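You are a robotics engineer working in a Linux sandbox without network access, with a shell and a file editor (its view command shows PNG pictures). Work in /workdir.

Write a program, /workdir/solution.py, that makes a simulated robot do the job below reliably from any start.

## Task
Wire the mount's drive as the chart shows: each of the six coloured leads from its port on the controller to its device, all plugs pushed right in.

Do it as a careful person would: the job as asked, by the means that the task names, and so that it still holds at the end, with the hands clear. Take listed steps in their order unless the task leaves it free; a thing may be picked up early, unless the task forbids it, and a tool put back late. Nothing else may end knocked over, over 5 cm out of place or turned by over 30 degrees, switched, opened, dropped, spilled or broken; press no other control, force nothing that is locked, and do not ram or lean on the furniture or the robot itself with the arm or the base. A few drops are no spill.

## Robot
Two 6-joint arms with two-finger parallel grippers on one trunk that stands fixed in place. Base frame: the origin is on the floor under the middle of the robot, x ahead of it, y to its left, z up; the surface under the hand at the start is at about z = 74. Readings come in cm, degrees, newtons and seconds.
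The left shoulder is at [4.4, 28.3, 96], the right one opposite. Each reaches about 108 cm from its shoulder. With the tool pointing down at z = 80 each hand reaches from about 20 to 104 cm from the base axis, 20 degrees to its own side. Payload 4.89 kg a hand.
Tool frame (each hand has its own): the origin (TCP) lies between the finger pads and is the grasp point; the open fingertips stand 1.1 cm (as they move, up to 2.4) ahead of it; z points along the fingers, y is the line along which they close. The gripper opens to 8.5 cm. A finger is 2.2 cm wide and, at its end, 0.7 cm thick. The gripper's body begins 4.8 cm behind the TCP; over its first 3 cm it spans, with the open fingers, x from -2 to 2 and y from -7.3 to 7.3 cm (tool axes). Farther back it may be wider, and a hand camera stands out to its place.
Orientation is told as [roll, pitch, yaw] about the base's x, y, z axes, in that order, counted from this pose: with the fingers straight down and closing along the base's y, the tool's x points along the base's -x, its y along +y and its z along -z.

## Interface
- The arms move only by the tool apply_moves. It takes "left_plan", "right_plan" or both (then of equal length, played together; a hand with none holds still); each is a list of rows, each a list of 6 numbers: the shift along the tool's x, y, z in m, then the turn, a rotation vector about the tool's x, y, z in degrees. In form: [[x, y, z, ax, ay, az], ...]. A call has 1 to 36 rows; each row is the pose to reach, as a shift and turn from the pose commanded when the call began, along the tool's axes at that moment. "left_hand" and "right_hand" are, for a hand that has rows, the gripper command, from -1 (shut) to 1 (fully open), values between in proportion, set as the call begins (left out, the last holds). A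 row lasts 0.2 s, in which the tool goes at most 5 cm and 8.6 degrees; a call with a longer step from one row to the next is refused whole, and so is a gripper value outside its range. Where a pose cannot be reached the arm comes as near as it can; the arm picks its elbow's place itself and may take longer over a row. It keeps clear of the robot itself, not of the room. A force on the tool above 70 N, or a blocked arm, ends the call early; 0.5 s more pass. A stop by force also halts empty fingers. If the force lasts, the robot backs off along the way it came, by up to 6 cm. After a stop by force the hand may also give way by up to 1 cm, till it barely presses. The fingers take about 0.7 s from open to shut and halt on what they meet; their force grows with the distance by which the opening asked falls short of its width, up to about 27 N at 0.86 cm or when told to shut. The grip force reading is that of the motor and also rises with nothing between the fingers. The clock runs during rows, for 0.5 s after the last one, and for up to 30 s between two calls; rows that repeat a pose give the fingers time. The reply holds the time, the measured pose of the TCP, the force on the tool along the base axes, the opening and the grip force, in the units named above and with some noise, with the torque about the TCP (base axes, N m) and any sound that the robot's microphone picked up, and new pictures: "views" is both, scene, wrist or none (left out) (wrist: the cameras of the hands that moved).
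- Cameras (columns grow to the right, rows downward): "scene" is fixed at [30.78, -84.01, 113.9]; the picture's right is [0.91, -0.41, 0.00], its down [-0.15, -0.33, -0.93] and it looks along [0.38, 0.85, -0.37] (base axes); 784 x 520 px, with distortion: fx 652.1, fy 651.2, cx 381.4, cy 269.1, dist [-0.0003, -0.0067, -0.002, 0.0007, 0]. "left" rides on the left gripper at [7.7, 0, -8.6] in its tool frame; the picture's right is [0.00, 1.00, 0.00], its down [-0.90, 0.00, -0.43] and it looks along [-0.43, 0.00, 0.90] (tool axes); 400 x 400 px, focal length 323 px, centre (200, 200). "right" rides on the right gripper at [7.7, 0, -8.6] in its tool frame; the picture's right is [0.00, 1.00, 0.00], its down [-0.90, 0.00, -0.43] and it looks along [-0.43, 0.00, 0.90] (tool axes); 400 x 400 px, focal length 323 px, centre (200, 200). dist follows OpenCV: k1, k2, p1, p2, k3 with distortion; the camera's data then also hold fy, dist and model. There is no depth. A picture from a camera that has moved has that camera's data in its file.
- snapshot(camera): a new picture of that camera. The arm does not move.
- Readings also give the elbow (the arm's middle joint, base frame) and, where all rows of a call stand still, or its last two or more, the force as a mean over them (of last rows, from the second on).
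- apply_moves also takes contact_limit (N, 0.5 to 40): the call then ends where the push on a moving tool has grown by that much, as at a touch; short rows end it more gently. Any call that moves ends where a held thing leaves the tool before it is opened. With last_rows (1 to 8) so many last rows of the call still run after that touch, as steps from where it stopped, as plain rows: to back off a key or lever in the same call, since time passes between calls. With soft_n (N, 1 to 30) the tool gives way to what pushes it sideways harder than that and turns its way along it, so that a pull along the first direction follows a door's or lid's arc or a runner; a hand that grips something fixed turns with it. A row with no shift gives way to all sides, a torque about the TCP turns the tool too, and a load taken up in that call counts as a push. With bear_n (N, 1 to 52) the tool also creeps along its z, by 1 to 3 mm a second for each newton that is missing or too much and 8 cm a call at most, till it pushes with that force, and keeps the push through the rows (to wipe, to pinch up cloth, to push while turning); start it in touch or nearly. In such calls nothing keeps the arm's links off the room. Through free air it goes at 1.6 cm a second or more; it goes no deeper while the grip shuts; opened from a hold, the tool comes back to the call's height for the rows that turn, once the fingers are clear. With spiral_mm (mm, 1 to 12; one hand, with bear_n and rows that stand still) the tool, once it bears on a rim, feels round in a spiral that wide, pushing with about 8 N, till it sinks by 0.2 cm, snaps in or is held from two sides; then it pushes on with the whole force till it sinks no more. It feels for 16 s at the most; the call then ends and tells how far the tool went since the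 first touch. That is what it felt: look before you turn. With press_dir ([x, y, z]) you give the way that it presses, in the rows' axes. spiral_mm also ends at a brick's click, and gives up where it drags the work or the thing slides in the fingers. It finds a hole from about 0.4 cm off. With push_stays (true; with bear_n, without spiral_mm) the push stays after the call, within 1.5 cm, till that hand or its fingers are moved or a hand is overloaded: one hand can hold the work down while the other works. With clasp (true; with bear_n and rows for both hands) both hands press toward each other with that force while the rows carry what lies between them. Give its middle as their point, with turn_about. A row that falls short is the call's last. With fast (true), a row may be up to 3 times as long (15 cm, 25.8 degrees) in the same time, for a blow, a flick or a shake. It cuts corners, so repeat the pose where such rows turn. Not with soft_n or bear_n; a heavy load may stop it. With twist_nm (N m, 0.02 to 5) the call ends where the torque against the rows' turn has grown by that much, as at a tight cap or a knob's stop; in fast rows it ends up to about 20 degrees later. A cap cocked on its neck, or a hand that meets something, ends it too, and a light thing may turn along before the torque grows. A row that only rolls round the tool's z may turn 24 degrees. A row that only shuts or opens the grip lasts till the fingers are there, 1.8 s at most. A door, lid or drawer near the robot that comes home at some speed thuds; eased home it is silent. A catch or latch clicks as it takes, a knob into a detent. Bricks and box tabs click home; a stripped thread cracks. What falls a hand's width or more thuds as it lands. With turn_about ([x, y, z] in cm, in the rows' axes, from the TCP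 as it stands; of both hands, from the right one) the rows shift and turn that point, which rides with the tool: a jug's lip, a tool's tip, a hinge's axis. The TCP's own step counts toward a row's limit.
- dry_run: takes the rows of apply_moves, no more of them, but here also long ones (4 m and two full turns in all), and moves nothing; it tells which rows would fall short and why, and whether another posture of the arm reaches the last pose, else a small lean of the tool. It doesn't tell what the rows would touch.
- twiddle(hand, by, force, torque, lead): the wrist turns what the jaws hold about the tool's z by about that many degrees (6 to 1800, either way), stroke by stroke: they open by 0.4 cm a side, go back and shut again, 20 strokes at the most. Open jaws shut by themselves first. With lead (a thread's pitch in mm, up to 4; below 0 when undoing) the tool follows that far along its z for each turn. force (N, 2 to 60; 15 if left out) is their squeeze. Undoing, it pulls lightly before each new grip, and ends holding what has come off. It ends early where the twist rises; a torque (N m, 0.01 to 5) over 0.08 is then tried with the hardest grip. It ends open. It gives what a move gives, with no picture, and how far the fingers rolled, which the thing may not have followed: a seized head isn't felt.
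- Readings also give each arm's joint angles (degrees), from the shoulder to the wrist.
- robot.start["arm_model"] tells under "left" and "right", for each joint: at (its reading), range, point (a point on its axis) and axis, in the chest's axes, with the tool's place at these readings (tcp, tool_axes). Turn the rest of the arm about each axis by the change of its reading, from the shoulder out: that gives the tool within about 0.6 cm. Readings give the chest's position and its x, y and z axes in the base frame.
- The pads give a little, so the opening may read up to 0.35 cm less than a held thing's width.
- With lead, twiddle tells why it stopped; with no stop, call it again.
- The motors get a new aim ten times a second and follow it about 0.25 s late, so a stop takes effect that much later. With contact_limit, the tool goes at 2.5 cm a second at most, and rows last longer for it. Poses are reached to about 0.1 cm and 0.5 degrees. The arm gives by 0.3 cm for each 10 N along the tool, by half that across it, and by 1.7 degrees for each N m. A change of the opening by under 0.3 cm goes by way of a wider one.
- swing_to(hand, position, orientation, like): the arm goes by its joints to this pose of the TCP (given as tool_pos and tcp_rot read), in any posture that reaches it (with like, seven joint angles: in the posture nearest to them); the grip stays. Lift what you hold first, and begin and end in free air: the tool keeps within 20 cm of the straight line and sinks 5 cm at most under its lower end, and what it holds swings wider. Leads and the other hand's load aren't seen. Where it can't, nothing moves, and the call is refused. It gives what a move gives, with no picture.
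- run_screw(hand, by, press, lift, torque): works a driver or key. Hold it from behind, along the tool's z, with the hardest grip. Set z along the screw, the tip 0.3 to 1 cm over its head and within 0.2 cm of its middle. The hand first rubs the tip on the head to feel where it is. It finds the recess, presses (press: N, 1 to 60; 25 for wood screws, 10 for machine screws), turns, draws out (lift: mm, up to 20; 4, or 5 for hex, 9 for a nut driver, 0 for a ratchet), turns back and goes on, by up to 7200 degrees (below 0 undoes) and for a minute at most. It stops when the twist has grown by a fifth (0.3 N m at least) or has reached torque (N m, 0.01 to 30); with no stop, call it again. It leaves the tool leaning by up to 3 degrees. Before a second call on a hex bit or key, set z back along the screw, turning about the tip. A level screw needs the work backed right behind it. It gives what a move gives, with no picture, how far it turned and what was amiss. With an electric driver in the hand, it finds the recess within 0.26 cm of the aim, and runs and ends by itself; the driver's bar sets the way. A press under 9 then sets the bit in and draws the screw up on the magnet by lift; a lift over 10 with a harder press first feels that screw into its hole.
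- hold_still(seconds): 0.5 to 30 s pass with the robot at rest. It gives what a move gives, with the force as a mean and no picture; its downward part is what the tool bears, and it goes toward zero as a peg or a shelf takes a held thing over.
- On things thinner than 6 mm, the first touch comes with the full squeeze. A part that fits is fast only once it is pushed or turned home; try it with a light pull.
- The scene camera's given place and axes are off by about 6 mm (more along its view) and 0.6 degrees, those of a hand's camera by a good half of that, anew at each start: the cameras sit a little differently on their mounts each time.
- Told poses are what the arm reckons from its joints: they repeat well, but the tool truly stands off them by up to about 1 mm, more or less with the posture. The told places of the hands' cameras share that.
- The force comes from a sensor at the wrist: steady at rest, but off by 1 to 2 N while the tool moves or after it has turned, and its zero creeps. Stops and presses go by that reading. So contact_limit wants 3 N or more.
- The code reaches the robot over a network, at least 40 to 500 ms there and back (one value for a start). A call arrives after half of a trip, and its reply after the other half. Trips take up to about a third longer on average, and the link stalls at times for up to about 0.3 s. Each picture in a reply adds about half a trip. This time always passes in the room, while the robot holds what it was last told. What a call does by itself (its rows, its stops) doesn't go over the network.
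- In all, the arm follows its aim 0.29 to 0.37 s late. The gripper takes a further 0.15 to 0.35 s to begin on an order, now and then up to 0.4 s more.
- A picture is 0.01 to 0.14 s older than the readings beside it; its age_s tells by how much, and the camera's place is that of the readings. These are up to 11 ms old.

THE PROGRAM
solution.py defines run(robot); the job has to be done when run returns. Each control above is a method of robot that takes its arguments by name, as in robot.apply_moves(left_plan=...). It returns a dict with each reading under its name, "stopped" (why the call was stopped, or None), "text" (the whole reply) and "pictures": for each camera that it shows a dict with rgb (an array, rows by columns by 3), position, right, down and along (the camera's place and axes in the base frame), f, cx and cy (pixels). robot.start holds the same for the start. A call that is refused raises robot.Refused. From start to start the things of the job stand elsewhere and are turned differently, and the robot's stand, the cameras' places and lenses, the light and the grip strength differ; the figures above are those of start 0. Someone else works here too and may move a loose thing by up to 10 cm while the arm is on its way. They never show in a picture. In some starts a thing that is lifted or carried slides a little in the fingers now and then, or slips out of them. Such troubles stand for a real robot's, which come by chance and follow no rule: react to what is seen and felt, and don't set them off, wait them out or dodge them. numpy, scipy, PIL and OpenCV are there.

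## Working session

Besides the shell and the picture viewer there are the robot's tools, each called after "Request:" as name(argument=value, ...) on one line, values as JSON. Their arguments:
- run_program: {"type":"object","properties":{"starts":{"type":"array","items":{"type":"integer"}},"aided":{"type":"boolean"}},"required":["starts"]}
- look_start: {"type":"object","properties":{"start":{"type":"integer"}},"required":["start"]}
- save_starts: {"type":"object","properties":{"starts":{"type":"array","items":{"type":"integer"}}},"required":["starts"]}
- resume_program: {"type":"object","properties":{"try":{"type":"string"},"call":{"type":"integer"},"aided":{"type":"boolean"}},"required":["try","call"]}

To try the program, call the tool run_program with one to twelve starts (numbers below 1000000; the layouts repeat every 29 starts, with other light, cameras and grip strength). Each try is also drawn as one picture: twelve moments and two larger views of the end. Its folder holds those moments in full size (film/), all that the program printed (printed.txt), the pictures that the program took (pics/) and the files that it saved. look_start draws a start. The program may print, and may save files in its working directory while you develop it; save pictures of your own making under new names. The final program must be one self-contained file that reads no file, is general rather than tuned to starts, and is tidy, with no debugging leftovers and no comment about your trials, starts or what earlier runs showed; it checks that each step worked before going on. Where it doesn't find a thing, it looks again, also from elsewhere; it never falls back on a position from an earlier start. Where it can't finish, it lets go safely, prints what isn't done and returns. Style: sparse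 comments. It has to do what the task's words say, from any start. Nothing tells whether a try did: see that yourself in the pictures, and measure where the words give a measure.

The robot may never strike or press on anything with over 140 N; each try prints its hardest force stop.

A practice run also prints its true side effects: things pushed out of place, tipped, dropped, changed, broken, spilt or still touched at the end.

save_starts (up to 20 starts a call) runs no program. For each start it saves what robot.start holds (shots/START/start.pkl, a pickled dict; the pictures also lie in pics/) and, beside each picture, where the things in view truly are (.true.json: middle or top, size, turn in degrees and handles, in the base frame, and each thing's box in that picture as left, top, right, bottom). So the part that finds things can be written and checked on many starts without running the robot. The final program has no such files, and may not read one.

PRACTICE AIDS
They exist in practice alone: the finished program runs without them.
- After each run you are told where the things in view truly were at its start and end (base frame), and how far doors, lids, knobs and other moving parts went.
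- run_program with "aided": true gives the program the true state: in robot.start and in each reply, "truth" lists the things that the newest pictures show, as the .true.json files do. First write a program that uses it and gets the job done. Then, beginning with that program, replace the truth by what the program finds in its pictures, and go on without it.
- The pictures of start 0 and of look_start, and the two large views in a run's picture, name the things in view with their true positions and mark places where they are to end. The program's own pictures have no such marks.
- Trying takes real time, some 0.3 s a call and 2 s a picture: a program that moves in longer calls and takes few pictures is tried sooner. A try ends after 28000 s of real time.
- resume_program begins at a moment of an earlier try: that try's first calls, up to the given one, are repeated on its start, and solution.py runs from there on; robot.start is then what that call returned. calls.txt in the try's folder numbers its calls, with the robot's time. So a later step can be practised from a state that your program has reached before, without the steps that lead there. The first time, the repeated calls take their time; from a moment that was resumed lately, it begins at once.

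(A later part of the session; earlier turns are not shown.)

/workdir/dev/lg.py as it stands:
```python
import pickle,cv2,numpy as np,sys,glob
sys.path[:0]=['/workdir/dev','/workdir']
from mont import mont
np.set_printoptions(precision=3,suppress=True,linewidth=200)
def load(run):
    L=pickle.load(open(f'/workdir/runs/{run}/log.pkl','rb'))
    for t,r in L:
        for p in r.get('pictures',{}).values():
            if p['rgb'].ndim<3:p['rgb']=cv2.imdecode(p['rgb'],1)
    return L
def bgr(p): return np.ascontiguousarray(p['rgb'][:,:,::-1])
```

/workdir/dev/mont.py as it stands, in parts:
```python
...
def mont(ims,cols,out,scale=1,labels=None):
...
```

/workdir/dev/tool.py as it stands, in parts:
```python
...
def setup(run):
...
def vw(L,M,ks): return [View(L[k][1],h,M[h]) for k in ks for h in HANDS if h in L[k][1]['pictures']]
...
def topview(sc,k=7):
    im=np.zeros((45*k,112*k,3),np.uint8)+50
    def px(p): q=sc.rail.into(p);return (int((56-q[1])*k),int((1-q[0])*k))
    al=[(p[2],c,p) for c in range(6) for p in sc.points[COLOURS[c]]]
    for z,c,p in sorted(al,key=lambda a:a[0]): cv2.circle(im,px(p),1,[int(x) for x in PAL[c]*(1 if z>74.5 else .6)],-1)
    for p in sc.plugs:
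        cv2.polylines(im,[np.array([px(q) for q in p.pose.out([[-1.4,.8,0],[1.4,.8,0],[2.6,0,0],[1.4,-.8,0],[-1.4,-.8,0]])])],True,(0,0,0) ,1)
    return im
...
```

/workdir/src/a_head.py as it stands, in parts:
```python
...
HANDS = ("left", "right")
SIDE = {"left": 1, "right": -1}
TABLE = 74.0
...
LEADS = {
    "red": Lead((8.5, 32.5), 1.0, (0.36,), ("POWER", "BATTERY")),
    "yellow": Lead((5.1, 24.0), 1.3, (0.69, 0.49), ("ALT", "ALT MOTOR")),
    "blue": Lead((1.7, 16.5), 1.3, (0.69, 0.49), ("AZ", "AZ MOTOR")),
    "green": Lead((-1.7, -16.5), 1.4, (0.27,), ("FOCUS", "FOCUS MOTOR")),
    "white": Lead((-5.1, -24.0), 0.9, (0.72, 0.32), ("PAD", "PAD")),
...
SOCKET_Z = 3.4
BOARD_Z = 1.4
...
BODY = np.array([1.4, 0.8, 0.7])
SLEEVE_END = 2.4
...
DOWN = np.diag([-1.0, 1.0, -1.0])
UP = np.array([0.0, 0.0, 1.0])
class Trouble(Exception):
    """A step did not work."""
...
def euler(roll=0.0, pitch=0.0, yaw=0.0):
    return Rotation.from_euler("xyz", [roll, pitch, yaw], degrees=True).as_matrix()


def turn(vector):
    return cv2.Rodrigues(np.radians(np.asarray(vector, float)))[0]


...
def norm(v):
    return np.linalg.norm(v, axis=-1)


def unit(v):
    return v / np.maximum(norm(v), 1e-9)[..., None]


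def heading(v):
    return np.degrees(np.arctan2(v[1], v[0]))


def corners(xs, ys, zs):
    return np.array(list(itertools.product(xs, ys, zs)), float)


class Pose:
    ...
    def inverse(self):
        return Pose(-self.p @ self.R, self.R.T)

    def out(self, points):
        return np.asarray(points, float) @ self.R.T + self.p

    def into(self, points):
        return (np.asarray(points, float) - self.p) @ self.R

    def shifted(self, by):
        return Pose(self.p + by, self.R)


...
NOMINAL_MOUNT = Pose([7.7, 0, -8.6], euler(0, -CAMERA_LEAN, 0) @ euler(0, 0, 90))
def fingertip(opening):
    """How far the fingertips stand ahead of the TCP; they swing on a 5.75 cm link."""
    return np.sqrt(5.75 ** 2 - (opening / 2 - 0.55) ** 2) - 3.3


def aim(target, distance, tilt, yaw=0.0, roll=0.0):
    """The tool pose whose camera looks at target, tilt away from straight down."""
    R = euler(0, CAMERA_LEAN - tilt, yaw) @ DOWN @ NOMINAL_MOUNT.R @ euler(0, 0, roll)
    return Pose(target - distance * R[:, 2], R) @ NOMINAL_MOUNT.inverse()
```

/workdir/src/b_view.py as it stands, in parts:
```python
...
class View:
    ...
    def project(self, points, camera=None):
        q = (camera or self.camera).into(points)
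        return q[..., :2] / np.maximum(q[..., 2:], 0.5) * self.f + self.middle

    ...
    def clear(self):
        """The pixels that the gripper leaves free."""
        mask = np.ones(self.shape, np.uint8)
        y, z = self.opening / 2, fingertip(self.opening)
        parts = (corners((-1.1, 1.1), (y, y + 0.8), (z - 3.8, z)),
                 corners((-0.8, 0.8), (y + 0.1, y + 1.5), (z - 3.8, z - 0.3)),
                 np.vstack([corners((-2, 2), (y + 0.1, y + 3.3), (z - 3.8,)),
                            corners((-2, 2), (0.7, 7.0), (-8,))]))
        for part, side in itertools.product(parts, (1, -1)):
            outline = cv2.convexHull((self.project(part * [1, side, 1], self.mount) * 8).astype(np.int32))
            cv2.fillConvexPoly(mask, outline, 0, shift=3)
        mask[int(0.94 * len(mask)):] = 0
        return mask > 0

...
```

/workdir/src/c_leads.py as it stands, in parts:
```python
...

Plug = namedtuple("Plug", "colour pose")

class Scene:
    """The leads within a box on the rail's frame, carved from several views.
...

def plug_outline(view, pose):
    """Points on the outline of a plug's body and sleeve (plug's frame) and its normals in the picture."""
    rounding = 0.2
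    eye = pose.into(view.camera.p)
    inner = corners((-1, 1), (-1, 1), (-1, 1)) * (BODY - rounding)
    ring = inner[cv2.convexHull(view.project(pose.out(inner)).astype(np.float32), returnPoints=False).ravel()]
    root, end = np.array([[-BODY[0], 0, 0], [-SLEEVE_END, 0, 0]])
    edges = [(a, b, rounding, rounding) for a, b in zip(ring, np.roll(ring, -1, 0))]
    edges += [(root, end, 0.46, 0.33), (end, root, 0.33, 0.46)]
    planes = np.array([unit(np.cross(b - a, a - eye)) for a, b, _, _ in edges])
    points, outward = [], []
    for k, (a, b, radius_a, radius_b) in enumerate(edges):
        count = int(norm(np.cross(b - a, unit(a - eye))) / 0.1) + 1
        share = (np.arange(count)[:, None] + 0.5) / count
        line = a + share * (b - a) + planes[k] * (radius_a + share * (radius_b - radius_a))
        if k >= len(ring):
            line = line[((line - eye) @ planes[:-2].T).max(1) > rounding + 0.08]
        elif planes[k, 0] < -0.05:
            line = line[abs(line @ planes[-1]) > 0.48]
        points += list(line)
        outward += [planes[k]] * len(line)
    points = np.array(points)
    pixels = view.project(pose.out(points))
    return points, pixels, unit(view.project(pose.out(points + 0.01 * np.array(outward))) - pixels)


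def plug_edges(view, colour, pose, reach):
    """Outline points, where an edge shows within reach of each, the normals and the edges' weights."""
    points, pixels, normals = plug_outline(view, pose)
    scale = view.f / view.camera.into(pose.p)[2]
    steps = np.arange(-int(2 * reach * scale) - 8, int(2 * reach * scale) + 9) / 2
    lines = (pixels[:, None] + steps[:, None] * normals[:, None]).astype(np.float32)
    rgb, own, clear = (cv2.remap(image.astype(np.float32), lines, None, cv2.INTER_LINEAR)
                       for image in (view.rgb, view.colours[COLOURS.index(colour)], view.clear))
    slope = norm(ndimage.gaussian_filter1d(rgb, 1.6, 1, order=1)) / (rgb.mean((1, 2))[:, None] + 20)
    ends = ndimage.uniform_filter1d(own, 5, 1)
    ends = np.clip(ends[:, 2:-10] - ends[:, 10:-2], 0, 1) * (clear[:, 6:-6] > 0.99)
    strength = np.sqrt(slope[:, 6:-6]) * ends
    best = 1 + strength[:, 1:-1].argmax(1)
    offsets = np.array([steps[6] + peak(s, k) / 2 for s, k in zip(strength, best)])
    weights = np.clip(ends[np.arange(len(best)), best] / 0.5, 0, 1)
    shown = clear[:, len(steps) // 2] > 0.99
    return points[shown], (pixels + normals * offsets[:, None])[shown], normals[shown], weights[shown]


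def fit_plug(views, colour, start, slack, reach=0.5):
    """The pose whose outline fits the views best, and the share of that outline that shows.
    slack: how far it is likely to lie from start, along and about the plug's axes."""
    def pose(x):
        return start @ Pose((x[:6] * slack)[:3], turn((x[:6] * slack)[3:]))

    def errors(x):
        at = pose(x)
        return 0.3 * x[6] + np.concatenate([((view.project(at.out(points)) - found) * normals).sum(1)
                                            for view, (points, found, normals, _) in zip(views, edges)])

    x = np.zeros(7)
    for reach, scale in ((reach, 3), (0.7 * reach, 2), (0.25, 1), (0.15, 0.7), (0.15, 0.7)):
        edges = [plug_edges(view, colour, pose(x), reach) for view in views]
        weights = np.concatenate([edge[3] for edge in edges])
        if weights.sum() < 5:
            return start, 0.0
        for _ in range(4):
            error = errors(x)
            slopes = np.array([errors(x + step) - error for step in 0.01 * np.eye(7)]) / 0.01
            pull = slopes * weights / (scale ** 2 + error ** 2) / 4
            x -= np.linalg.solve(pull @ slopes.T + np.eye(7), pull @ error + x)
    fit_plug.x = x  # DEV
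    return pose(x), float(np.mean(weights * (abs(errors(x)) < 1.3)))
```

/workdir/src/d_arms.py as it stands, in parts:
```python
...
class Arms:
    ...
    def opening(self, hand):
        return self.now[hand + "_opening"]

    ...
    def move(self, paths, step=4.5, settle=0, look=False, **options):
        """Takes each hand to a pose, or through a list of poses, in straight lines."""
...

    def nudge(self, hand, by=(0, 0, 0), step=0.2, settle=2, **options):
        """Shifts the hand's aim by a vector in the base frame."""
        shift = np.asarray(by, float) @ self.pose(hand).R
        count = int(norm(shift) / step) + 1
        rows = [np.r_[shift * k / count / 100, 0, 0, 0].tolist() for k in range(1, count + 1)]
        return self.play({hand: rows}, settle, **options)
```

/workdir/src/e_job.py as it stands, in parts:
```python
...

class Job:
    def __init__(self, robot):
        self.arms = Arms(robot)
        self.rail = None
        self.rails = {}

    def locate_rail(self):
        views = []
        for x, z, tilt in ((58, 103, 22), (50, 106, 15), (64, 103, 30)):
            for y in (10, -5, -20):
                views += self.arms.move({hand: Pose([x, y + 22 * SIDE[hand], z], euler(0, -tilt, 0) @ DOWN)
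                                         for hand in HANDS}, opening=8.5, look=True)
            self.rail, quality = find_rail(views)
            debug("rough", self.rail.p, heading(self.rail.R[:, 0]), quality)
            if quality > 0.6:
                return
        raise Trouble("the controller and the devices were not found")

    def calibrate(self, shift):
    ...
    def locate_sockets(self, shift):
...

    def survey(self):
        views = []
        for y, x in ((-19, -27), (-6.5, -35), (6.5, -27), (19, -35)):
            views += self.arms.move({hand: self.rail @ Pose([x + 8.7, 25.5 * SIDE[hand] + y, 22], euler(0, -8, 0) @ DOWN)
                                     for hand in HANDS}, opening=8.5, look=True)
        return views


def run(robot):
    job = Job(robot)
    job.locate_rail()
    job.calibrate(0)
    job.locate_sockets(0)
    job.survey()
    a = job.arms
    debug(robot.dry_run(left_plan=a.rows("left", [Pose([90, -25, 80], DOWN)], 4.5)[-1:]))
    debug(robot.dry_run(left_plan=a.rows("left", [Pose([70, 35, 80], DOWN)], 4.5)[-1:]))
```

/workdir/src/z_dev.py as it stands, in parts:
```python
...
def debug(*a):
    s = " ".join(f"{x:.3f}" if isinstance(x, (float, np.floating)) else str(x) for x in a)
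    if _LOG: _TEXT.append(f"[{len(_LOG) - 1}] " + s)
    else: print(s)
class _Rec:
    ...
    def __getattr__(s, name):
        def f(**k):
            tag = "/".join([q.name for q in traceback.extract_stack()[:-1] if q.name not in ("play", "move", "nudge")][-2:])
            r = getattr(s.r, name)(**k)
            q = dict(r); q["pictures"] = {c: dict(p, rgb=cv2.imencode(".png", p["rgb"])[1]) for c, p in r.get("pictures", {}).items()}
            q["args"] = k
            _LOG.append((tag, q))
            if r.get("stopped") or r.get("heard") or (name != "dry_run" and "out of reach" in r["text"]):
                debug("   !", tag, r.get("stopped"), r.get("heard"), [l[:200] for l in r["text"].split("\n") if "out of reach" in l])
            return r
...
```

View /workdir/v/a.png

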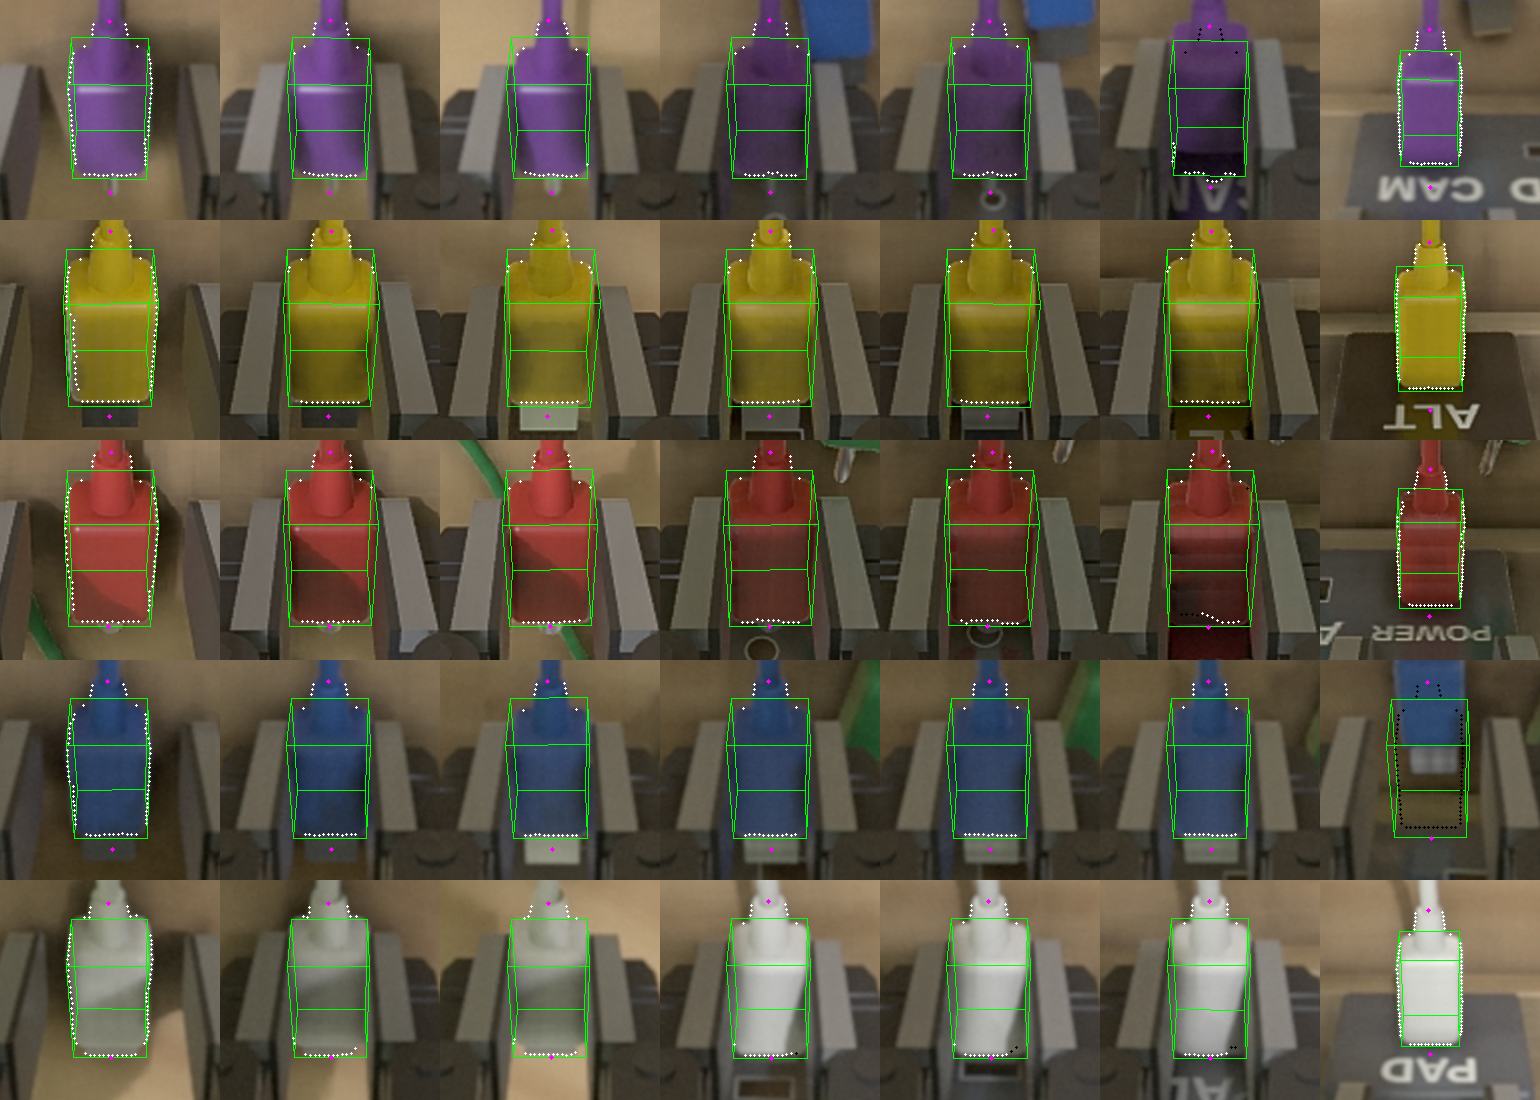

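```bash
cd /workdir && python3 - <<'E'
s=open('src/c_leads.py').read()
i=s.index('def plug_outline');j=s.index('def plug_edges')
s=s[:i]+'''def plug_outline(view, pose, colour):
    """Points on the outline of a plug's body and sleeve (plug's frame), their pixels and normals."""
    rounding = ROUNDING
    eye = pose.into(view.camera.p)
    inner = corners((-1, 1), (-1, 1), (-1, 1)) * (BODY - rounding)
    ring = inner[cv2.convexHull(view.project(pose.out(inner)).astype(np.float32), returnPoints=False).ravel()]
    planes = unit(np.cross(np.roll(ring, -1, 0) - ring, ring - eye))
    knots = np.array([np.r_[ring[(k + end) % len(ring)], planes[k]] for k in range(len(ring)) for end in (0, 1)])
    knots = np.vstack([knots, knots[:1]])
    run = np.r_[0, np.cumsum(norm(np.cross(np.diff(knots[:, :3] + rounding * knots[:, 3:], axis=0), unit(eye))))]
    samples = np.array([np.interp(np.arange(0, run[-1], 0.07), run, column) for column in knots.T]).T
    outward = unit(samples[:, 3:])
    points = samples[:, :3] + rounding * outward
    across = unit(np.cross([1, 0, 0], eye))
    # The sleeve breaks the outline, and so does a white plug's tip, which is as pale as its body.
    broken = (outward[:, 0] < -0.05) & (abs(points @ across) < 0.48)
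    broken |= (outward[:, 0] > 0.05) & (abs(points @ across) < 0.65) & (colour == "white")
    sleeve = np.array([[-x, 0, 0] + side * radius * across for side in (1, -1)
                       for x, radius in np.linspace((BODY[0], 0.46), (SLEEVE_END - 0.1, 0.34), 8)])
    sleeve = sleeve[((sleeve - eye) @ planes.T).max(1) > rounding + 0.08]
    points = np.vstack([points[~broken], sleeve])
    outward = np.vstack([outward[~broken], np.outer(np.sign(sleeve @ across), across)])
    pixels = view.project(pose.out(points))
    return points, pixels, unit(view.project(pose.out(points + 0.01 * outward)) - pixels)


'''+s[j:]
s=s.replace("plug_outline(view, pose)\n","plug_outline(view, pose, colour)\n").replace("(scale ** 2 + error ** 2) / 4","(scale ** 2 + error ** 2) / 6")
s=s.replace("Plug = namedtuple","ROUNDING = 0.24\nPlug = namedtuple")
open('src/c_leads.py','w').write(s)

s=open('src/a_head.py').read()
s=s.replace('''def aim(target''','''def finger_parts(opening):
    """The corners of the convex parts of both fingers: pad, back and linkage (tool frame)."""
    y, z = opening / 2, fingertip(opening)
    parts = (corners((-1.1, 1.1), (y, y + 0.8), (z - 3.8, z)),
             corners((-0.8, 0.8), (y + 0.1, y + 1.5), (z - 3.8, z - 0.3)),
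             np.vstack([corners((-2, 2), (y + 0.1, y + 3.3), (z - 3.8,)), corners((-2, 2), (0.7, 7.0), (-8,))]))
    return [part * [1, side, 1] for part in parts for side in (1, -1)]


def reach_left(hand, tool):
    """How much farther than to this pose the arm could stretch."""
    x, y, z = tool.out([0, 0, -24.2]) - [6, 42 * SIDE[hand], 96]
    return 91.5 - np.sqrt(max(x ** 2 + y ** 2 - 13.4 ** 2, 0) + z ** 2)


def aim(target''')
open('src/a_head.py','w').write(s)
s=open('src/b_view.py').read()
i=s.index("        y, z = self.opening / 2, fingertip(self.opening)\n        parts");j=s.index("            cv2.fillConvexPoly")
s=s[:i]+'''        for part in finger_parts(self.opening):
            outline = cv2.convexHull((self.project(part, self.mount) * 8).astype(np.int32))
'''+s[j:]
open('src/b_view.py','w').write(s)

s=open('src/e_job.py').read()
i=s.index("    def survey")
s=s[:i].replace("        self.rails = {}\n","        self.rails = {}\n        self.seated = set()\n        self.failures = Counter()\n").replace("quality > 0.6","quality > 0.5")+'''    def survey(self):
        views = []
        for y, x, pitch in ((-19, -22, 10), (-6.5, -32, 4), (6.5, -22, 10), (19, -32, 4)):
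            R = euler(0, pitch, 0) @ DOWN
            views += self.arms.move({hand: self.rail @ Pose([x, 25.5 * SIDE[hand] + y, 32] - R @ NOMINAL_MOUNT.p, R)
                                     for hand in HANDS}, opening=8.5, look=True)
        return Scene(views, self.rail, (-46, -54), (0, 54), 0.25)

    def park(self, hand):
        self.arms.move({hand: Pose([50, 48 * SIDE[hand], 100], DOWN)})

    def work_with(self, hand):
        self.park(HANDS[hand == "left"])

    def seat(self, hand, y):
        return self.rails[hand] @ Pose([-BODY[0], y, SOCKET_Z])

    def can_take(self, hand, tool, opening):
        """Whether the hand reaches the pose and is clear of the rail there."""
        parts = finger_parts(opening) + [corners((-4, 10), (-4, 4), (-6.5, -14))]
        x, y, z = self.rail.into(tool.out(np.vstack(parts + [(p + p[::-1]) / 2 for p in parts]))).T
        height = np.select([x > 1, x > -0.2, x > -1.2], [10.5, 7.8, BOARD_Z + 0.1], -1)
        yaw = heading(-tool.R[:, 0]) + 20 * SIDE[hand]
        return reach_left(hand, tool) > 1 and abs(yaw) < 150 and not ((z < height) & (abs(y) < 40)).any()

    def grip_for(self, hand, scene, plug):
        """The best tool pose for taking a plug, and how crowded the fingers' places are."""
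        forward = plug.pose.R[:, 0]
        pitch = np.clip(-np.degrees(np.arcsin(forward[2])), -25, 25)
        R = euler(0, pitch - 12, heading(forward)) @ DOWN
        tool = Pose(plug.pose.p - 0.15 * forward - 2.1 * R[:, 2], R)
        lowest = tool.out(finger_parts(1.6)[0])[:, 2].min()
        best = None, np.inf
        for floor, penalty in ((TABLE + 0.15, 0), (TABLE + 0.5, 0.1)):
            raised = tool.shifted(UP * max(floor - lowest, 0))
            limit = max(floor, lowest)
            cost = penalty + scene.crowding(plug.colour, plug.pose, limit if limit > TABLE + 0.45 else 0)
            if cost < best[1] and self.can_take(hand, raised, 2.4):
                best = raised, cost
        return best

    def hand_for(self, y, place):
        def room(hand):
            return min(reach_left(hand, Pose(p, DOWN)) for p in (place, self.seat(hand, y).p))
        return max(HANDS, key=room)

    def choose(self, scene):
        """The plug to do next, its socket, the hand and how crowded it is."""
        options = []
        for rank, colour in enumerate(ORDER):
            free = sorted(set(LEADS[colour].sockets) - self.seated, reverse=True)
            plugs = scene.plugs[colour]
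            if len(free) == 2 and plugs:
                # The left leg of the lead's U goes to the left socket, so that no loop forms.
                def side(plug):
                    return plug.pose.into(scene.points[colour].mean(0))[1]
                plugs = sorted(plugs, key=side)
                if len(plugs) == 1 and side(plugs[0]) > 0:
                    free.reverse()
            for plug, y in zip(plugs, free):
                hand = self.hand_for(y, plug.pose.p)
                crowding = min(self.grip_for(hand, scene, plug)[1], 3)
                outward = (y - self.rail.into(plug.pose.p)[1]) * np.sign(y - np.mean(free))
                cost = (max(crowding - 0.3, 0) + 0.1 * rank - 0.7 * (len(free) == 1) - 0.004 * outward
                        + 0.3 * self.failures[colour])
                options.append((cost, plug, y, hand, crowding))
        debug("options", "; ".join(f"{p.colour} {self.rail.into(p.pose.p).round(1)} {heading(p.pose.R[:, 0]):.0f} >{y} c{c:.2f}" for _, p, y, h, c in sorted(options, key=lambda o: o[0])))
        return min(options, key=lambda option: option[0])[1:] if options else None

    def look_closely(self, hand, place):
        yaw = heading(self.rail.R[:, 0])
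        above = Pose(place + [4.4, 0, 11.5], euler(0, -5, yaw) @ DOWN)
        poses = aim(place, 20, 35, yaw - 45), above, aim(place, 20, 35, yaw + 45)
        views = [self.arms.move({hand: pose}, opening=8.5, look=True)[0] for pose in poses]
        middle = self.rails[hand].into(place)
        return Scene(views, self.rails[hand], middle - 9, middle + 9, 0.15)

    def measure(self, scene, plug):
        """A plug's exact pose, from a close look."""
        near = [p for p in scene.plugs[plug.colour] if norm(p.pose.p - plug.pose.p) < 2.5]
        if not near:
            raise Trouble(f"the {plug.colour} plug is no longer where it was")
        start = min(near, key=lambda p: norm(p.pose.p - plug.pose.p)).pose
        fits = [fit_plug(scene.views, plug.colour, start @ Pose([0, 0, 0], euler(roll)), (0.5, 0.5, 0.5, 25, 20, 15))
                for roll in (0, 90)]
        debug("measure", plug.colour, *[f"{self.rail.into(p.p)} {Rotation.from_matrix(p.R).as_euler('xyz', degrees=True).round(1)} {q:.2f}" for p, q in fits])
        pose, support = max(fits, key=lambda fit: fit[1])
        if support < 0.45:
            raise Trouble(f"the {plug.colour} plug does not show clearly")
        if pose.p[2] < TABLE + 0.88 and abs(pose.R[2, 0]) < 0.08:
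            height = BODY[2] if abs(pose.R[2, 2]) > 0.7 else BODY[1]
            pose = Pose([*pose.p[:2], scene.rail.p[2] + height], turn(np.degrees(pose.R[2, 0]) * np.cross(UP, pose.R[:, 0])) @ pose.R)
        return Plug(plug.colour, pose)

    def lower_onto(self, hand, tool, opening):
        """Brings the fingers down round something."""
        self.arms.move({hand: [raised(tool), tool.shifted(4.5 * UP)]}, opening=opening, settle=1)
        self.arms.move({hand: tool}, step=0.5, settle=1, contact_limit=6)
        if norm(self.arms.pose(hand).p - tool.p) > 0.35:
            self.rise(hand)
            raise Trouble("the fingers met something on their way down")

    def rise(self, hand, **options):
        return self.arms.move({hand: raised(self.arms.pose(hand))}, step=2, **options)

    def pick(self, hand, plug, tool):
        """Takes a plug and gives its pose in the hand."""
        self.lower_onto(hand, tool, 2.4)
        view, = self.arms.nudge(hand, opening=0, look=True)
        lying = view.tool.inverse() @ plug.pose
        forward = unit(lying.R[:, 0] * [1, 0, 1])
        held = Pose(lying.p * [1, 0, 1], np.c_[forward, [0, 1, 0], np.cross(forward, [0, 1, 0])])
        seen, support = fit_plug([view], plug.colour, view.tool @ held, (0.3, 0.1, 0, 0, 0, 3))
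        width = self.arms.opening(hand)
        debug("picked", width, held.p, (view.tool @ held).into(seen.p), support)
        narrowest = 1.28 if len(LEADS[plug.colour].rim) == 1 else 1.48
        if not narrowest < width < 1.7 or support < 0.4:
            self.arms.nudge(hand, opening=2.8)
            self.rise(hand)
            raise Trouble(f"the {plug.colour} plug was not gripped well")
        return held

    def carry(self, hand, goal):
        start = self.arms.pose(hand)
        view, = self.arms.move({hand: [raised(start), raised(goal), goal]}, step=2.5, contact_limit=8, look=True)
        if self.arms.opening(hand) < 1.2:
            raise Trouble("the plug slipped out of the fingers")
        if norm(self.arms.pose(hand).p - goal.p) > 0.5:
            raise Trouble("the lead caught on its way")
        return view

    def push(self, hand, held, seat, tip):
        """Pushes the plug along the socket's axis; tells whether it went home."""
        ahead, rest = seat.R[:, 0], self.arms.force(hand)
        snapped = False
        for step in [0.6] + [0.25] * 14:
            self.arms.nudge(hand, step * ahead)
            gap = -seat.into(self.arms.pose(hand).out(held.p))[0]
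            force = (rest - self.arms.force(hand)) @ ahead
            snapped |= "snap" in str(self.arms.now.get("heard"))
            if force > (7 if gap > tip - 0.3 else 12 if snapped else 22) or gap < -0.4:
                break
        debug("push", snapped, gap, rest - self.arms.force(hand))
        for _ in range(2):
            load = self.arms.force(hand) - rest
            if norm(load) > 2:
                self.arms.nudge(hand, 0.03 * load)
        return snapped

    def plug_in(self, hand, colour, y, held):
        seat, tip = self.seat(hand, y), LEADS[colour].tip

        def tool(gap, dy=0.0, dz=0.0):
            return seat @ Pose([-gap, dy, dz]) @ held.inverse()

        view = self.carry(hand, tool(tip + 0.8))
        seen, support = fit_plug([view], colour, view.tool @ held, (0.3, 0.1, 0, 0, 0, 3))
        debug("carried", self.arms.opening(hand), (view.tool @ held).into(seen.p), support)
        for dy, dz in ((0, 0), (0, 0.17), (0, -0.17), (0.15, 0), (-0.15, 0), (0, 0.34), (0, -0.34)):
            self.arms.place(hand, tool(tip + 0.3, dy, dz))
            if self.push(hand, held, seat, tip):
                break
        else:
            self.arms.move({hand: tool(tip + 1)}, step=0.5)
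            raise Trouble(f"the {colour} plug did not go in")
        self.arms.nudge(hand, opening=2.3)
        view, = self.rise(hand, look=True)
        seen, support = fit_plug([view], colour, seat, (0.5, 0.1, 0, 0, 0, 2))
        debug("seated", colour, y, seat.into(seen.p), support)
        self.seated.add(y)

    def set_down(self, hand, tool):
        if self.arms.opening(hand) > 0.2:
            start = self.arms.pose(hand)
            self.arms.move({hand: [raised(start), raised(tool), tool.shifted(0.2 * UP)]}, step=2.5, contact_limit=8)
        self.arms.nudge(hand, opening=2.8)
        self.rise(hand)

    def connect(self, plug, y, hand):
        self.work_with(hand)
        scene = self.look_closely(hand, plug.pose.p)
        plug = self.measure(scene, plug)
        tool, crowding = self.grip_for(hand, scene, plug)
        debug("crowding", crowding)
        if tool is None:
            raise Trouble(f"the {plug.colour} plug cannot be reached")
        held = self.pick(hand, plug, tool)
        try:
            self.plug_in(hand, plug.colour, y, held)
        except Trouble:
            self.set_down(hand, tool)
            raise

    def wire(self):
        for _ in range(16):
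            choice = self.choose(self.survey())
            if choice is None:
                return
            plug, y, hand, crowding = choice
            try:
                self.connect(plug, y, hand)
            except Trouble as trouble:
                debug("TROUBLE", trouble)
                self.failures[plug.colour] += 1


def run(robot):
    job = Job(robot)
    job.locate_rail()
    job.calibrate(0)
    job.locate_sockets(0)
    job.wire()
    print(len(job.seated), dict(job.failures))
    for hand in HANDS:
        job.park(hand)
'''
s=s.replace("class Job:",'''ORDER = ("green", "blue", "red", "yellow", "purple", "white")


def raised(tool):
    """The pose straight above, at a height that clears all plugs and cables."""
    return Pose([*tool.p[:2], max(tool.p[2], TABLE + 11)], tool.R)


class Job:''')
open('src/e_job.py','w').write(s)

s=open('src/d_arms.py').read()
s=s.replace('''    def nudge(''','''    def place(self, hand, goal):
        """Takes the hand to a pose nearby, as exactly as it goes."""
        for _ in range(3):
            self.move({hand: goal}, step=0.5, settle=2)
            if norm(self.pose(hand).p - goal.p) < 0.06:
                return

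    def nudge(''')
open('src/d_arms.py','w').write(s)
s=open('src/z_dev.py').read()
s=s.replace('''            q["args"] = k''','''            q["args"] = k; q["wall"] = time.time()''')
open('src/z_dev.py','w').write(s)
E
sed -i 's/for p in sc.plugs:/for p in sum(sc.plugs.values(),[]):/' dev/tool.py; sh build.sh
```

```text
(no output)
```

Request:
run_program(starts=[0], aided=true)

```text
start 0: the program ran to its end; ended at 896 s after 356 calls; force stops 0; side effects: none; picture: runs/008_start0/film.png
truly, at the start (base frame, cm): red lead middle [54.8, 16.8, 74.3]; red plug middle [66.2, 14.4, 74.7], turned -118.0 degrees; red plug middle [63.2, 8.7, 74.7], turned -118.0 degrees; yellow lead middle [62.4, 20.3, 74.3]; yellow plug middle [71.6, 22.5, 74.7], turned -66.0 degrees; yellow plug middle [74.3, 16.7, 74.7], turned -66.0 degrees; blue lead middle [63.0, -11.8, 74.4]; blue plug middle [74.1, -6.7, 74.7], turned -79.0 degrees; blue plug middle [74.5, -13.0, 74.7], turned -82.0 degrees; green lead middle [62.3, 2.8, 74.3]; green plug middle [74.1, 4.7, 74.7], turned -97.0 degrees; green plug middle [73.4, -1.7, 74.7], turned -97.0 degrees; white lead middle [53.5, -40.9, 74.3]; white plug middle [61.2, -32.0, 74.7], turned -57.0 degrees; white plug middle [64.7, -37.4, 74.7], turned -57.0 degrees; purple lead middle [58.1, -17.9, 74.4]
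truly, at the end (base frame, cm): red lead middle [68.6, 14.6, 75.7]; red plug middle [78.0, 26.5, 77.3], turned -90.0 degrees; red plug middle [78.1, 2.6, 77.4], turned -91.0 degrees; yellow lead middle [70.4, 4.4, 76.1]; yellow plug middle [78.2, 18.0, 77.3], turned -89.0 degrees; yellow plug middle [78.2, -0.9, 77.4], turned -90.0 degrees; blue lead middle [68.4, 0.1, 75.5]; blue plug middle [78.2, 10.5, 77.3], turned -89.0 degrees; blue plug middle [78.2, -4.3, 77.3], turned -89.0 degrees; green lead middle [68.0, -12.8, 75.5]; green plug middle [78.3, -7.6, 77.4], turned -91.0 degrees; green plug middle [78.3, -22.5, 77.4], turned -90.0 degrees; white lead middle [69.1, -17.2, 76.2]; white plug middle [78.0, -11.0, 77.4], turned -91.0 degrees; white plug middle [78.0, -29.9, 77.4], turned -91.0 degrees; purple lead middle [68.8, -26.6, 75.5]
12 {'blue': 1}
```

```bash
cd /workdir; cut -c1-230 runs/008_start0/log.txt | grep -v "snap \[\]"
```

```text
[3] rough [79.38 -6.   74.  ] 0.000 0.657
[13] mount left [ 7.28 -0.16 -8.08  0.1  -0.22  0.15] 2504 0.125 0.129
[13] mount right [ 7.71  0.24 -9.39 -0.14  0.06 -0.23] 3004 0.122 0.126
[18] rail left [79.51 -5.92 73.98] [0.  0.  0.1] [ 0.13  0.08 -0.02] 13 0.169 0.530
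[18]  by socket {-5.1: [0.1, -0.1], -1.7: [-0.1, 0.1], 1.7: [-0.3, 0.2], 5.1: [-0.1, 0.0], 8.5: [-0.2, 0.1], 16.5: [-0.1, -0.2], 24.0: [0.2, -0.1], 32.5: [0.2, 0.1]}
[18] rail right [79.54 -5.94 74.05] [0.14 0.   0.14] [0.16 0.06 0.05] 17 0.180 0.452
[18]  by socket {-32.5: [0.1, 0.1], -24.0: [-0.0, -0.1], -16.5: [-0.0, 0.1], -8.5: [-0.1, 0.0], -5.1: [0.1, 0.2], -1.7: [0.1, 0.1], 1.7: [-0.1, -0.2], 5.1: [0.1, 0.0]}
[22] options green [-5.9  4.2  0.8] -6 >-16.5 c0.00; blue [-5.3 -0.7  0.7] 12 >16.5 c0.00; green [-5.6 10.7  1.2] -6 >-1.7 c0.00; red [-13.2  20.3   0.8] -30 >32.5 c0.35; yellow [-5.3 22.7  0.7] 24 >5.1 c0.28; yellow [-7.5 28.7  0
[26] measure green [-6.28  4.3   0.77] [-4.8 -1.4 -7.2] 0.91 [-6.32  4.27  0.8 ] [83.3 -2.6 -8.2] 0.81
[26] crowding 0.000
[29] picked 1.580 [-0.15  0.    2.18] [-0.16  0.01 -0.  ] 0.690
[30] carried 1.580 [-0.04  0.   -0.  ] 0.973
[39] push True -0.047 [18.13  3.12 -4.12]
[43] seated green -16.500 [ 0.14 -0.01  0.  ] 0.887
[47] options blue [-5.3 -0.7  0.7] 12 >16.5 c0.00; red [-13.2  20.3   0.8] -30 >32.5 c0.16; red [-16.4  14.8   0.8] -30 >8.5 c0.00; yellow [-5.3 22.7  0.7] 24 >5.1 c0.32; yellow [-7.5 28.7  0.7] 24 >24.0 c0.00; purple [-11.4 -18.2
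[51] measure blue [-5.57 -0.77  0.76] [ 4.7 -0.9 11.4] 0.90 [-5.59 -0.75  0.8 ] [102.7  -2.2  11.8] 0.81
[51] crowding 0.000
[54] picked 1.580 [-0.1  -0.    2.17] [ 0.05  0.01 -0.  ] 0.974
[55] carried 1.580 [ 0.05 -0.01 -0.  ] 0.993
[63] push True 0.010 [14.5  -1.23 -2.34]
[67] seated blue 16.500 [0.06 0.01 0.  ] 0.843
[71] options red [-13.2  20.3   0.8] -30 >32.5 c0.23; red [-16.1  14.5   0.8] -30 >8.5 c0.00; yellow [-5.2 22.7  0.7] 24 >5.1 c0.30; yellow [-7.5 28.7  0.8] 24 >24.0 c0.00; purple [-11.1 -18.    0.7] -24 >-32.5 c0.00; purple [-8. 
[75] measure red [-13.22  20.35   0.69] [ -2.4  -0.  -28. ] 0.93 [-13.23  20.36   0.67] [ 82.1  -0.2 -27.8] 0.86
[75] crowding 0.100
[78] picked 1.580 [-0.11 -0.    2.52] [ 0.02 -0.01 -0.  ] 0.859
[79] carried 1.580 [ 0.04 -0.    0.  ] 1.000
[86] push True -0.003 [17.   -1.5  -0.69]
[90] seated red 32.500 [-0.04 -0.02  0.  ] 1.000
[94] options yellow [-5.2 22.7  0.7] 24 >5.1 c0.28; yellow [-7.5 28.7  0.7] 24 >24.0 c0.00; purple [-11.1 -18.    0.7] -24 >-32.5 c0.00; purple [-8.1 -9.7  0.7] -48 >-8.5 c0.11; white [-18.4 -26.    1. ] 36 >-5.1 c0.00; white [-14
[98] measure yellow [-5.35 22.62  0.68] [ 1.1 -0.6 24.3] 0.97 [-5.39 22.61  0.66] [94.1 -0.3 24.2] 0.83
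[98] crowding 0.000
[101] picked 1.580 [-0.13  0.    2.2 ] [0.08 0.01 0.  ] 1.000
[102] carried 1.580 [ 0.04 -0.    0.  ] 0.996
[110] push True 0.023 [17.09 -2.39 -3.41]
[114] seated yellow 5.100 [ 0.05  0.   -0.  ] 0.988
[118] options purple [-11.1 -18.    0.7] -24 >-32.5 c0.00; purple [-8.1 -9.9  0.8] -48 >-8.5 c0.18; white [-18.4 -26.    1. ] 36 >-5.1 c0.00; white [-14.6 -31.5   1. ] 30 >-24.0 c0.00; green [-6.3 11.8  1. ] 30 >-1.7 c1.59; red [-
[122] measure purple [-11.32 -18.02   0.72] [ -0.6  -0.  -26.9] 0.96 [-11.35 -18.02   0.72] [ 84.9  -0.5 -27.5] 0.89
[122] crowding 0.000
[125] picked 1.580 [-0.16  0.    2.08] [-0.14 -0.    0.  ] 0.769
[126] carried 1.580 [-0.02  0.01 -0.  ] 0.987
[134] push True 0.028 [15.63  0.9  -4.6 ]
[138] seated purple -32.500 [ 0.25 -0.03  0.  ] 0.793
[142] options purple [ -7.3 -10.2   0.7] -42 >-8.5 c0.41; white [-18.4 -26.    1. ] 36 >-5.1 c0.00; white [-15.  -31.3   1. ] 36 >-24.0 c0.00; green [-6.3 12.   1. ] 36 >-1.7 c2.63; red [-14.2  11.5   1.2] -60 >8.5 c2.47; blue [-2
[146] measure purple [ -7.59 -10.01   0.75] [ -2.6  -0.4 -44.4] 0.99 [ -7.6  -10.01   0.74] [ 75.9  -1.5 -45.2] 0.93
[146] crowding 0.449
[149] picked 1.650 [-0.09  0.    2.5 ] [ 0.01 -0.    0.  ] 0.915
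[150] carried 1.650 [ 0.09 -0.02  0.  ] 0.847
[158] push True 0.053 [13.07 -0.58 -2.19]
[162] seated purple -8.500 [0.02 0.05 0.  ] 0.983
[166] options white [-18.4 -26.    1. ] 36 >-5.1 c0.00; white [-14.7 -31.3   0.8] 36 >-24.0 c0.00; green [-6.8 10.5  0.8] 60 >-1.7 c2.06; red [-14.3  11.3   1.2] -60 >8.5 c2.53; blue [ -6.8 -14.7   1.4] -72 >1.7 c3.00; yellow [-4.
[170] measure white [-18.26 -26.03   0.74] [ 0.2  0.1 33.1] 0.97 [-18.27 -26.04   0.74] [107.5  -0.9  33.4] 0.89
[170] crowding 0.000
[173] picked 1.580 [-0.15  0.    2.1 ] [-0.01  0.02 -0.  ] 0.857
[174] carried 1.580 [-0.03  0.02  0.  ] 0.950
[181] push True 0.007 [19.95  1.05 -3.32]
[185] seated white -5.100 [ 0.01  0.03 -0.  ] 1.000
[189] options white [-13.  -30.9   0.8] -72 >-24.0 c0.11; red [-14.3  11.3   1. ] -60 >8.5 c1.82; green [-7.2  9.7  0.7] 60 >-1.7 c3.00; blue [ -6.8 -14.7   1.4] -72 >1.7 c3.00; yellow [-4.3 28.5  0.7] 66 >24.0 c3.00
[193] measure white [-12.95 -30.82   0.68] [ -2.3  -0.6 -70. ] 1.00 [-12.94 -30.81   0.66] [ 76.3  -0.8 -70.1] 0.99
[193] crowding 0.339
[196] picked 1.580 [-0.21 -0.    2.11] [-0.    0.02 -0.  ] 0.684
[197] carried 1.580 [-0.09  0.01  0.  ] 0.905
[203] push True 0.056 [12.48  0.65 -3.15]
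[207] seated white -24.000 [-0.06  0.    0.  ] 1.000
[211] options green [-7.  10.3  0.8] 60 >-1.7 c2.04; blue [ -6.8 -14.7   1.4] -72 >1.7 c3.00; red [-14.2  11.5   1. ] -60 >8.5 c3.00; yellow [-4.2 28.7  0.7] 72 >24.0 c3.00
[215] measure green [-6.87 10.44  0.64] [-1.6  1.1 61.9] 0.78 [-6.84 10.41  0.58] [95.5  2.3 61.3] 0.81
[215] crowding 0.000
[218] picked 1.580 [-0.15 -0.    2.08] [-0.24 -0.02  0.  ] 0.581
[219] carried 1.580 [-0.11  0.   -0.  ] 0.974
[228] push True 0.038 [13.56  4.37 -2.94]
[232] seated green -1.700 [ 0.02  0.01 -0.  ] 0.828
[236] options red [-14.1  11.5   1. ] -60 >8.5 c1.12; blue [ -7.2 -14.1   1.4] -66 >1.7 c3.00; yellow [-9.2 16.6  0.8] 84 >24.0 c3.00
[240] measure red [-14.14  11.63   0.66] [  0.3  -0.6 -62.9] 0.94 [-14.14  11.64   0.64] [ 79.5  -0.8 -63.1] 0.91
[240] crowding 0.000
[243] picked 1.580 [-0.14 -0.    2.18] [ 0.02 -0.   -0.  ] 0.910
[244] carried 1.580 [ 0.01 -0.02  0.  ] 0.779
[251] push True -0.013 [13.81 -1.93 -1.92]
[255] seated red 8.500 [ 0.08  0.03 -0.  ] 0.978
[259] options blue [ -7.2 -14.1   1.4] -66 >1.7 c3.00; yellow [-9.2 16.4  0.8] 84 >24.0 c3.00
[263] measure blue [ -6.92 -14.46   0.98] [  1.   12.3 -61.3] 0.85 [ -6.91 -14.43   0.93] [ 82.4  12.7 -61.4] 0.83
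[263] crowding 0.843
[266] picked 1.680 [-0.09 -0.    2.52] [-0.19  0.04 -0.  ] 0.732
[267]    ! plug_in/carry stopped in row 3 (right hand): the held thing left the tool; the commanded pose is now the measured one None []
[269] TROUBLE the plug slipped out of the fingers
[273] options yellow [-9.3 16.2  1. ] 84 >24.0 c3.00; blue [ -6.1 -13.8   1.2] -60 >1.7 c2.93
[277] measure yellow [-9.41 16.02  0.7 ] [ 0.5 -1.8 89.7] 0.94 [-9.4  16.01  0.67] [101.5  -1.4  89.6] 0.92
[277] crowding 1.086
[279]    ! pick/lower_onto stopped in row 11 (left hand): the force on the tool changed by as much as was asked; the commanded pose now lies on the row's line, as far along as the tool got None []
[280] picked 1.580 [-0.08  0.    2.36] [0.33 0.   0.  ] 0.808
[281] carried 1.580 [ 0.39  0.   -0.  ] 0.811
[285] push False 1.178 [ 9.88 -0.05 -0.09]
[289] push False 1.210 [ 7.    0.39 -0.87]
[295] push False 1.006 [7.   0.53 2.27]
[300] push False 1.190 [11.34 -0.56 -0.63]
[305] push False 1.220 [ 7.04 -0.52 -0.95]
[310] push False 1.234 [13.45 -0.62 -2.17]
[322] push True -0.020 [14.74 -2.03  0.84]
[326] seated yellow 24.000 [-0.08 -0.06  0.  ] 1.000
[330] options blue [ -6.3 -13.7   1.2] -60 >1.7 c3.00
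[334] measure blue [ -6.45 -13.57   1.05] [ -0.1  14.4 -57. ] 0.92 [ -6.45 -13.54   1.  ] [ 80.6  14.  -57.6] 0.88
[334] crowding 0.484
[337] picked 1.580 [-0.12 -0.    2.2 ] [-0.19  0.02 -0.  ] 0.744
[338] carried 1.580 [-0.18  0.    0.  ] 0.961
[346] push True -0.048 [13.81  0.49 -1.7 ]
[350] seated blue 1.700 [ 0.03 -0.01 -0.  ] 0.918
[354] options 
[356] real 1372.965 cpu 35.315
```

View /workdir/runs/008_start0/film.png

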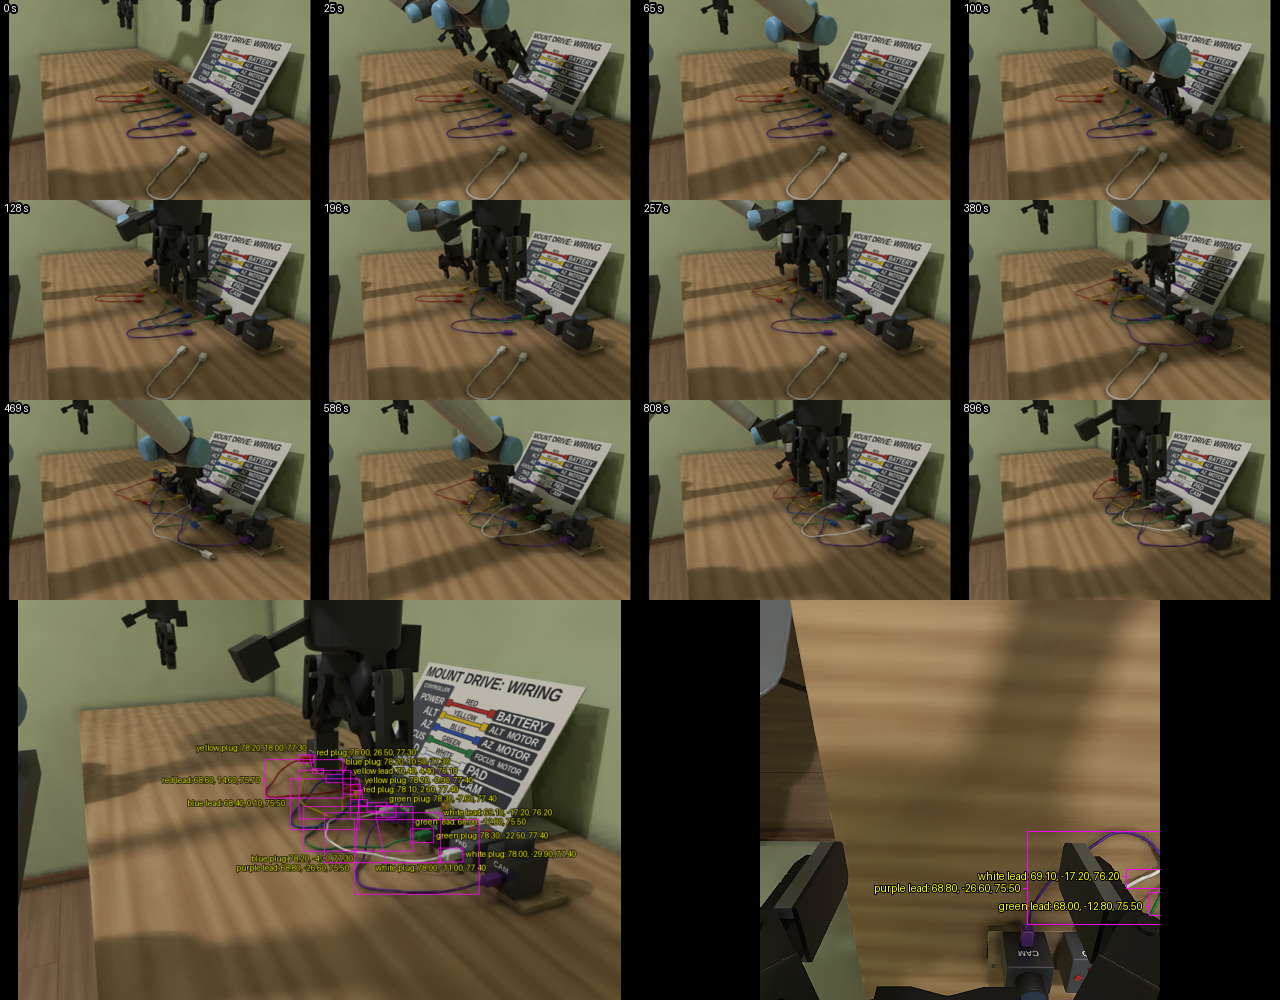

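```bash
cd /workdir/dev && cat >> tool.py <<'E'
def groups(L,tag):
    ks=[k for k,(t,r) in enumerate(L) if t.endswith(tag) and r.get('pictures')]
    return [list(g) for g in np.split(ks,np.where(np.diff(ks)>1)[0]+1)] if ks else []
def timing(L):
    from collections import defaultdict
    T=defaultdict(lambda:np.zeros(4))
    for (t0,a),(t,b) in zip(L[1:],L[2:]):
        if 't' in a and 't' in b: T[t]+=[1,b['wall']-a['wall'],b['t']-a['t'],len(b['pictures'])]
    for t,v in T.items():print(t,v.round())
E
python3 - <<'E'
from tool import *
L,M,RL=setup('008_start0');timing(L)
G=groups(L,'survey')
ims=[]
for g in [G[i] for i in (1,2,4,8)]:
    sc=Scene(vw(L,M,g),RL['left'],(-46,-54),(0,54),.25);ims.append(topview(sc))
mont(ims,2,'../v/a.png')
mont([v.rgb[::-1,::-1,::-1].copy() for i in (1,8) for v in vw(L,M,G[i])[::2]],4,'../v/b.png')
E
```

```text
run/locate_rail [2. 4. 4. 4.]
run/calibrate [10. 26. 26. 20.]
run/locate_sockets [ 5. 14. 12. 10.]
wire/survey [ 56. 160. 137. 112.]
work_with/park [13. 54. 47.  0.]
connect/look_closely [ 39. 107. 100.  39.]
pick/lower_onto [26. 82. 83.  0.]
connect/pick [13. 51. 25. 13.]
plug_in/carry [ 13. 422. 156.  13.]
plug_in/place [24. 66. 38.  0.]
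plug_in/push [126. 322. 210.   0.]
connect/plug_in [12. 26. 24.  0.]
plug_in/rise [12. 27. 22. 12.]
connect/set_down [1. 2. 2. 0.]
set_down/rise [1. 1. 1. 0.]
run/park [2. 7. 6. 0.]
```

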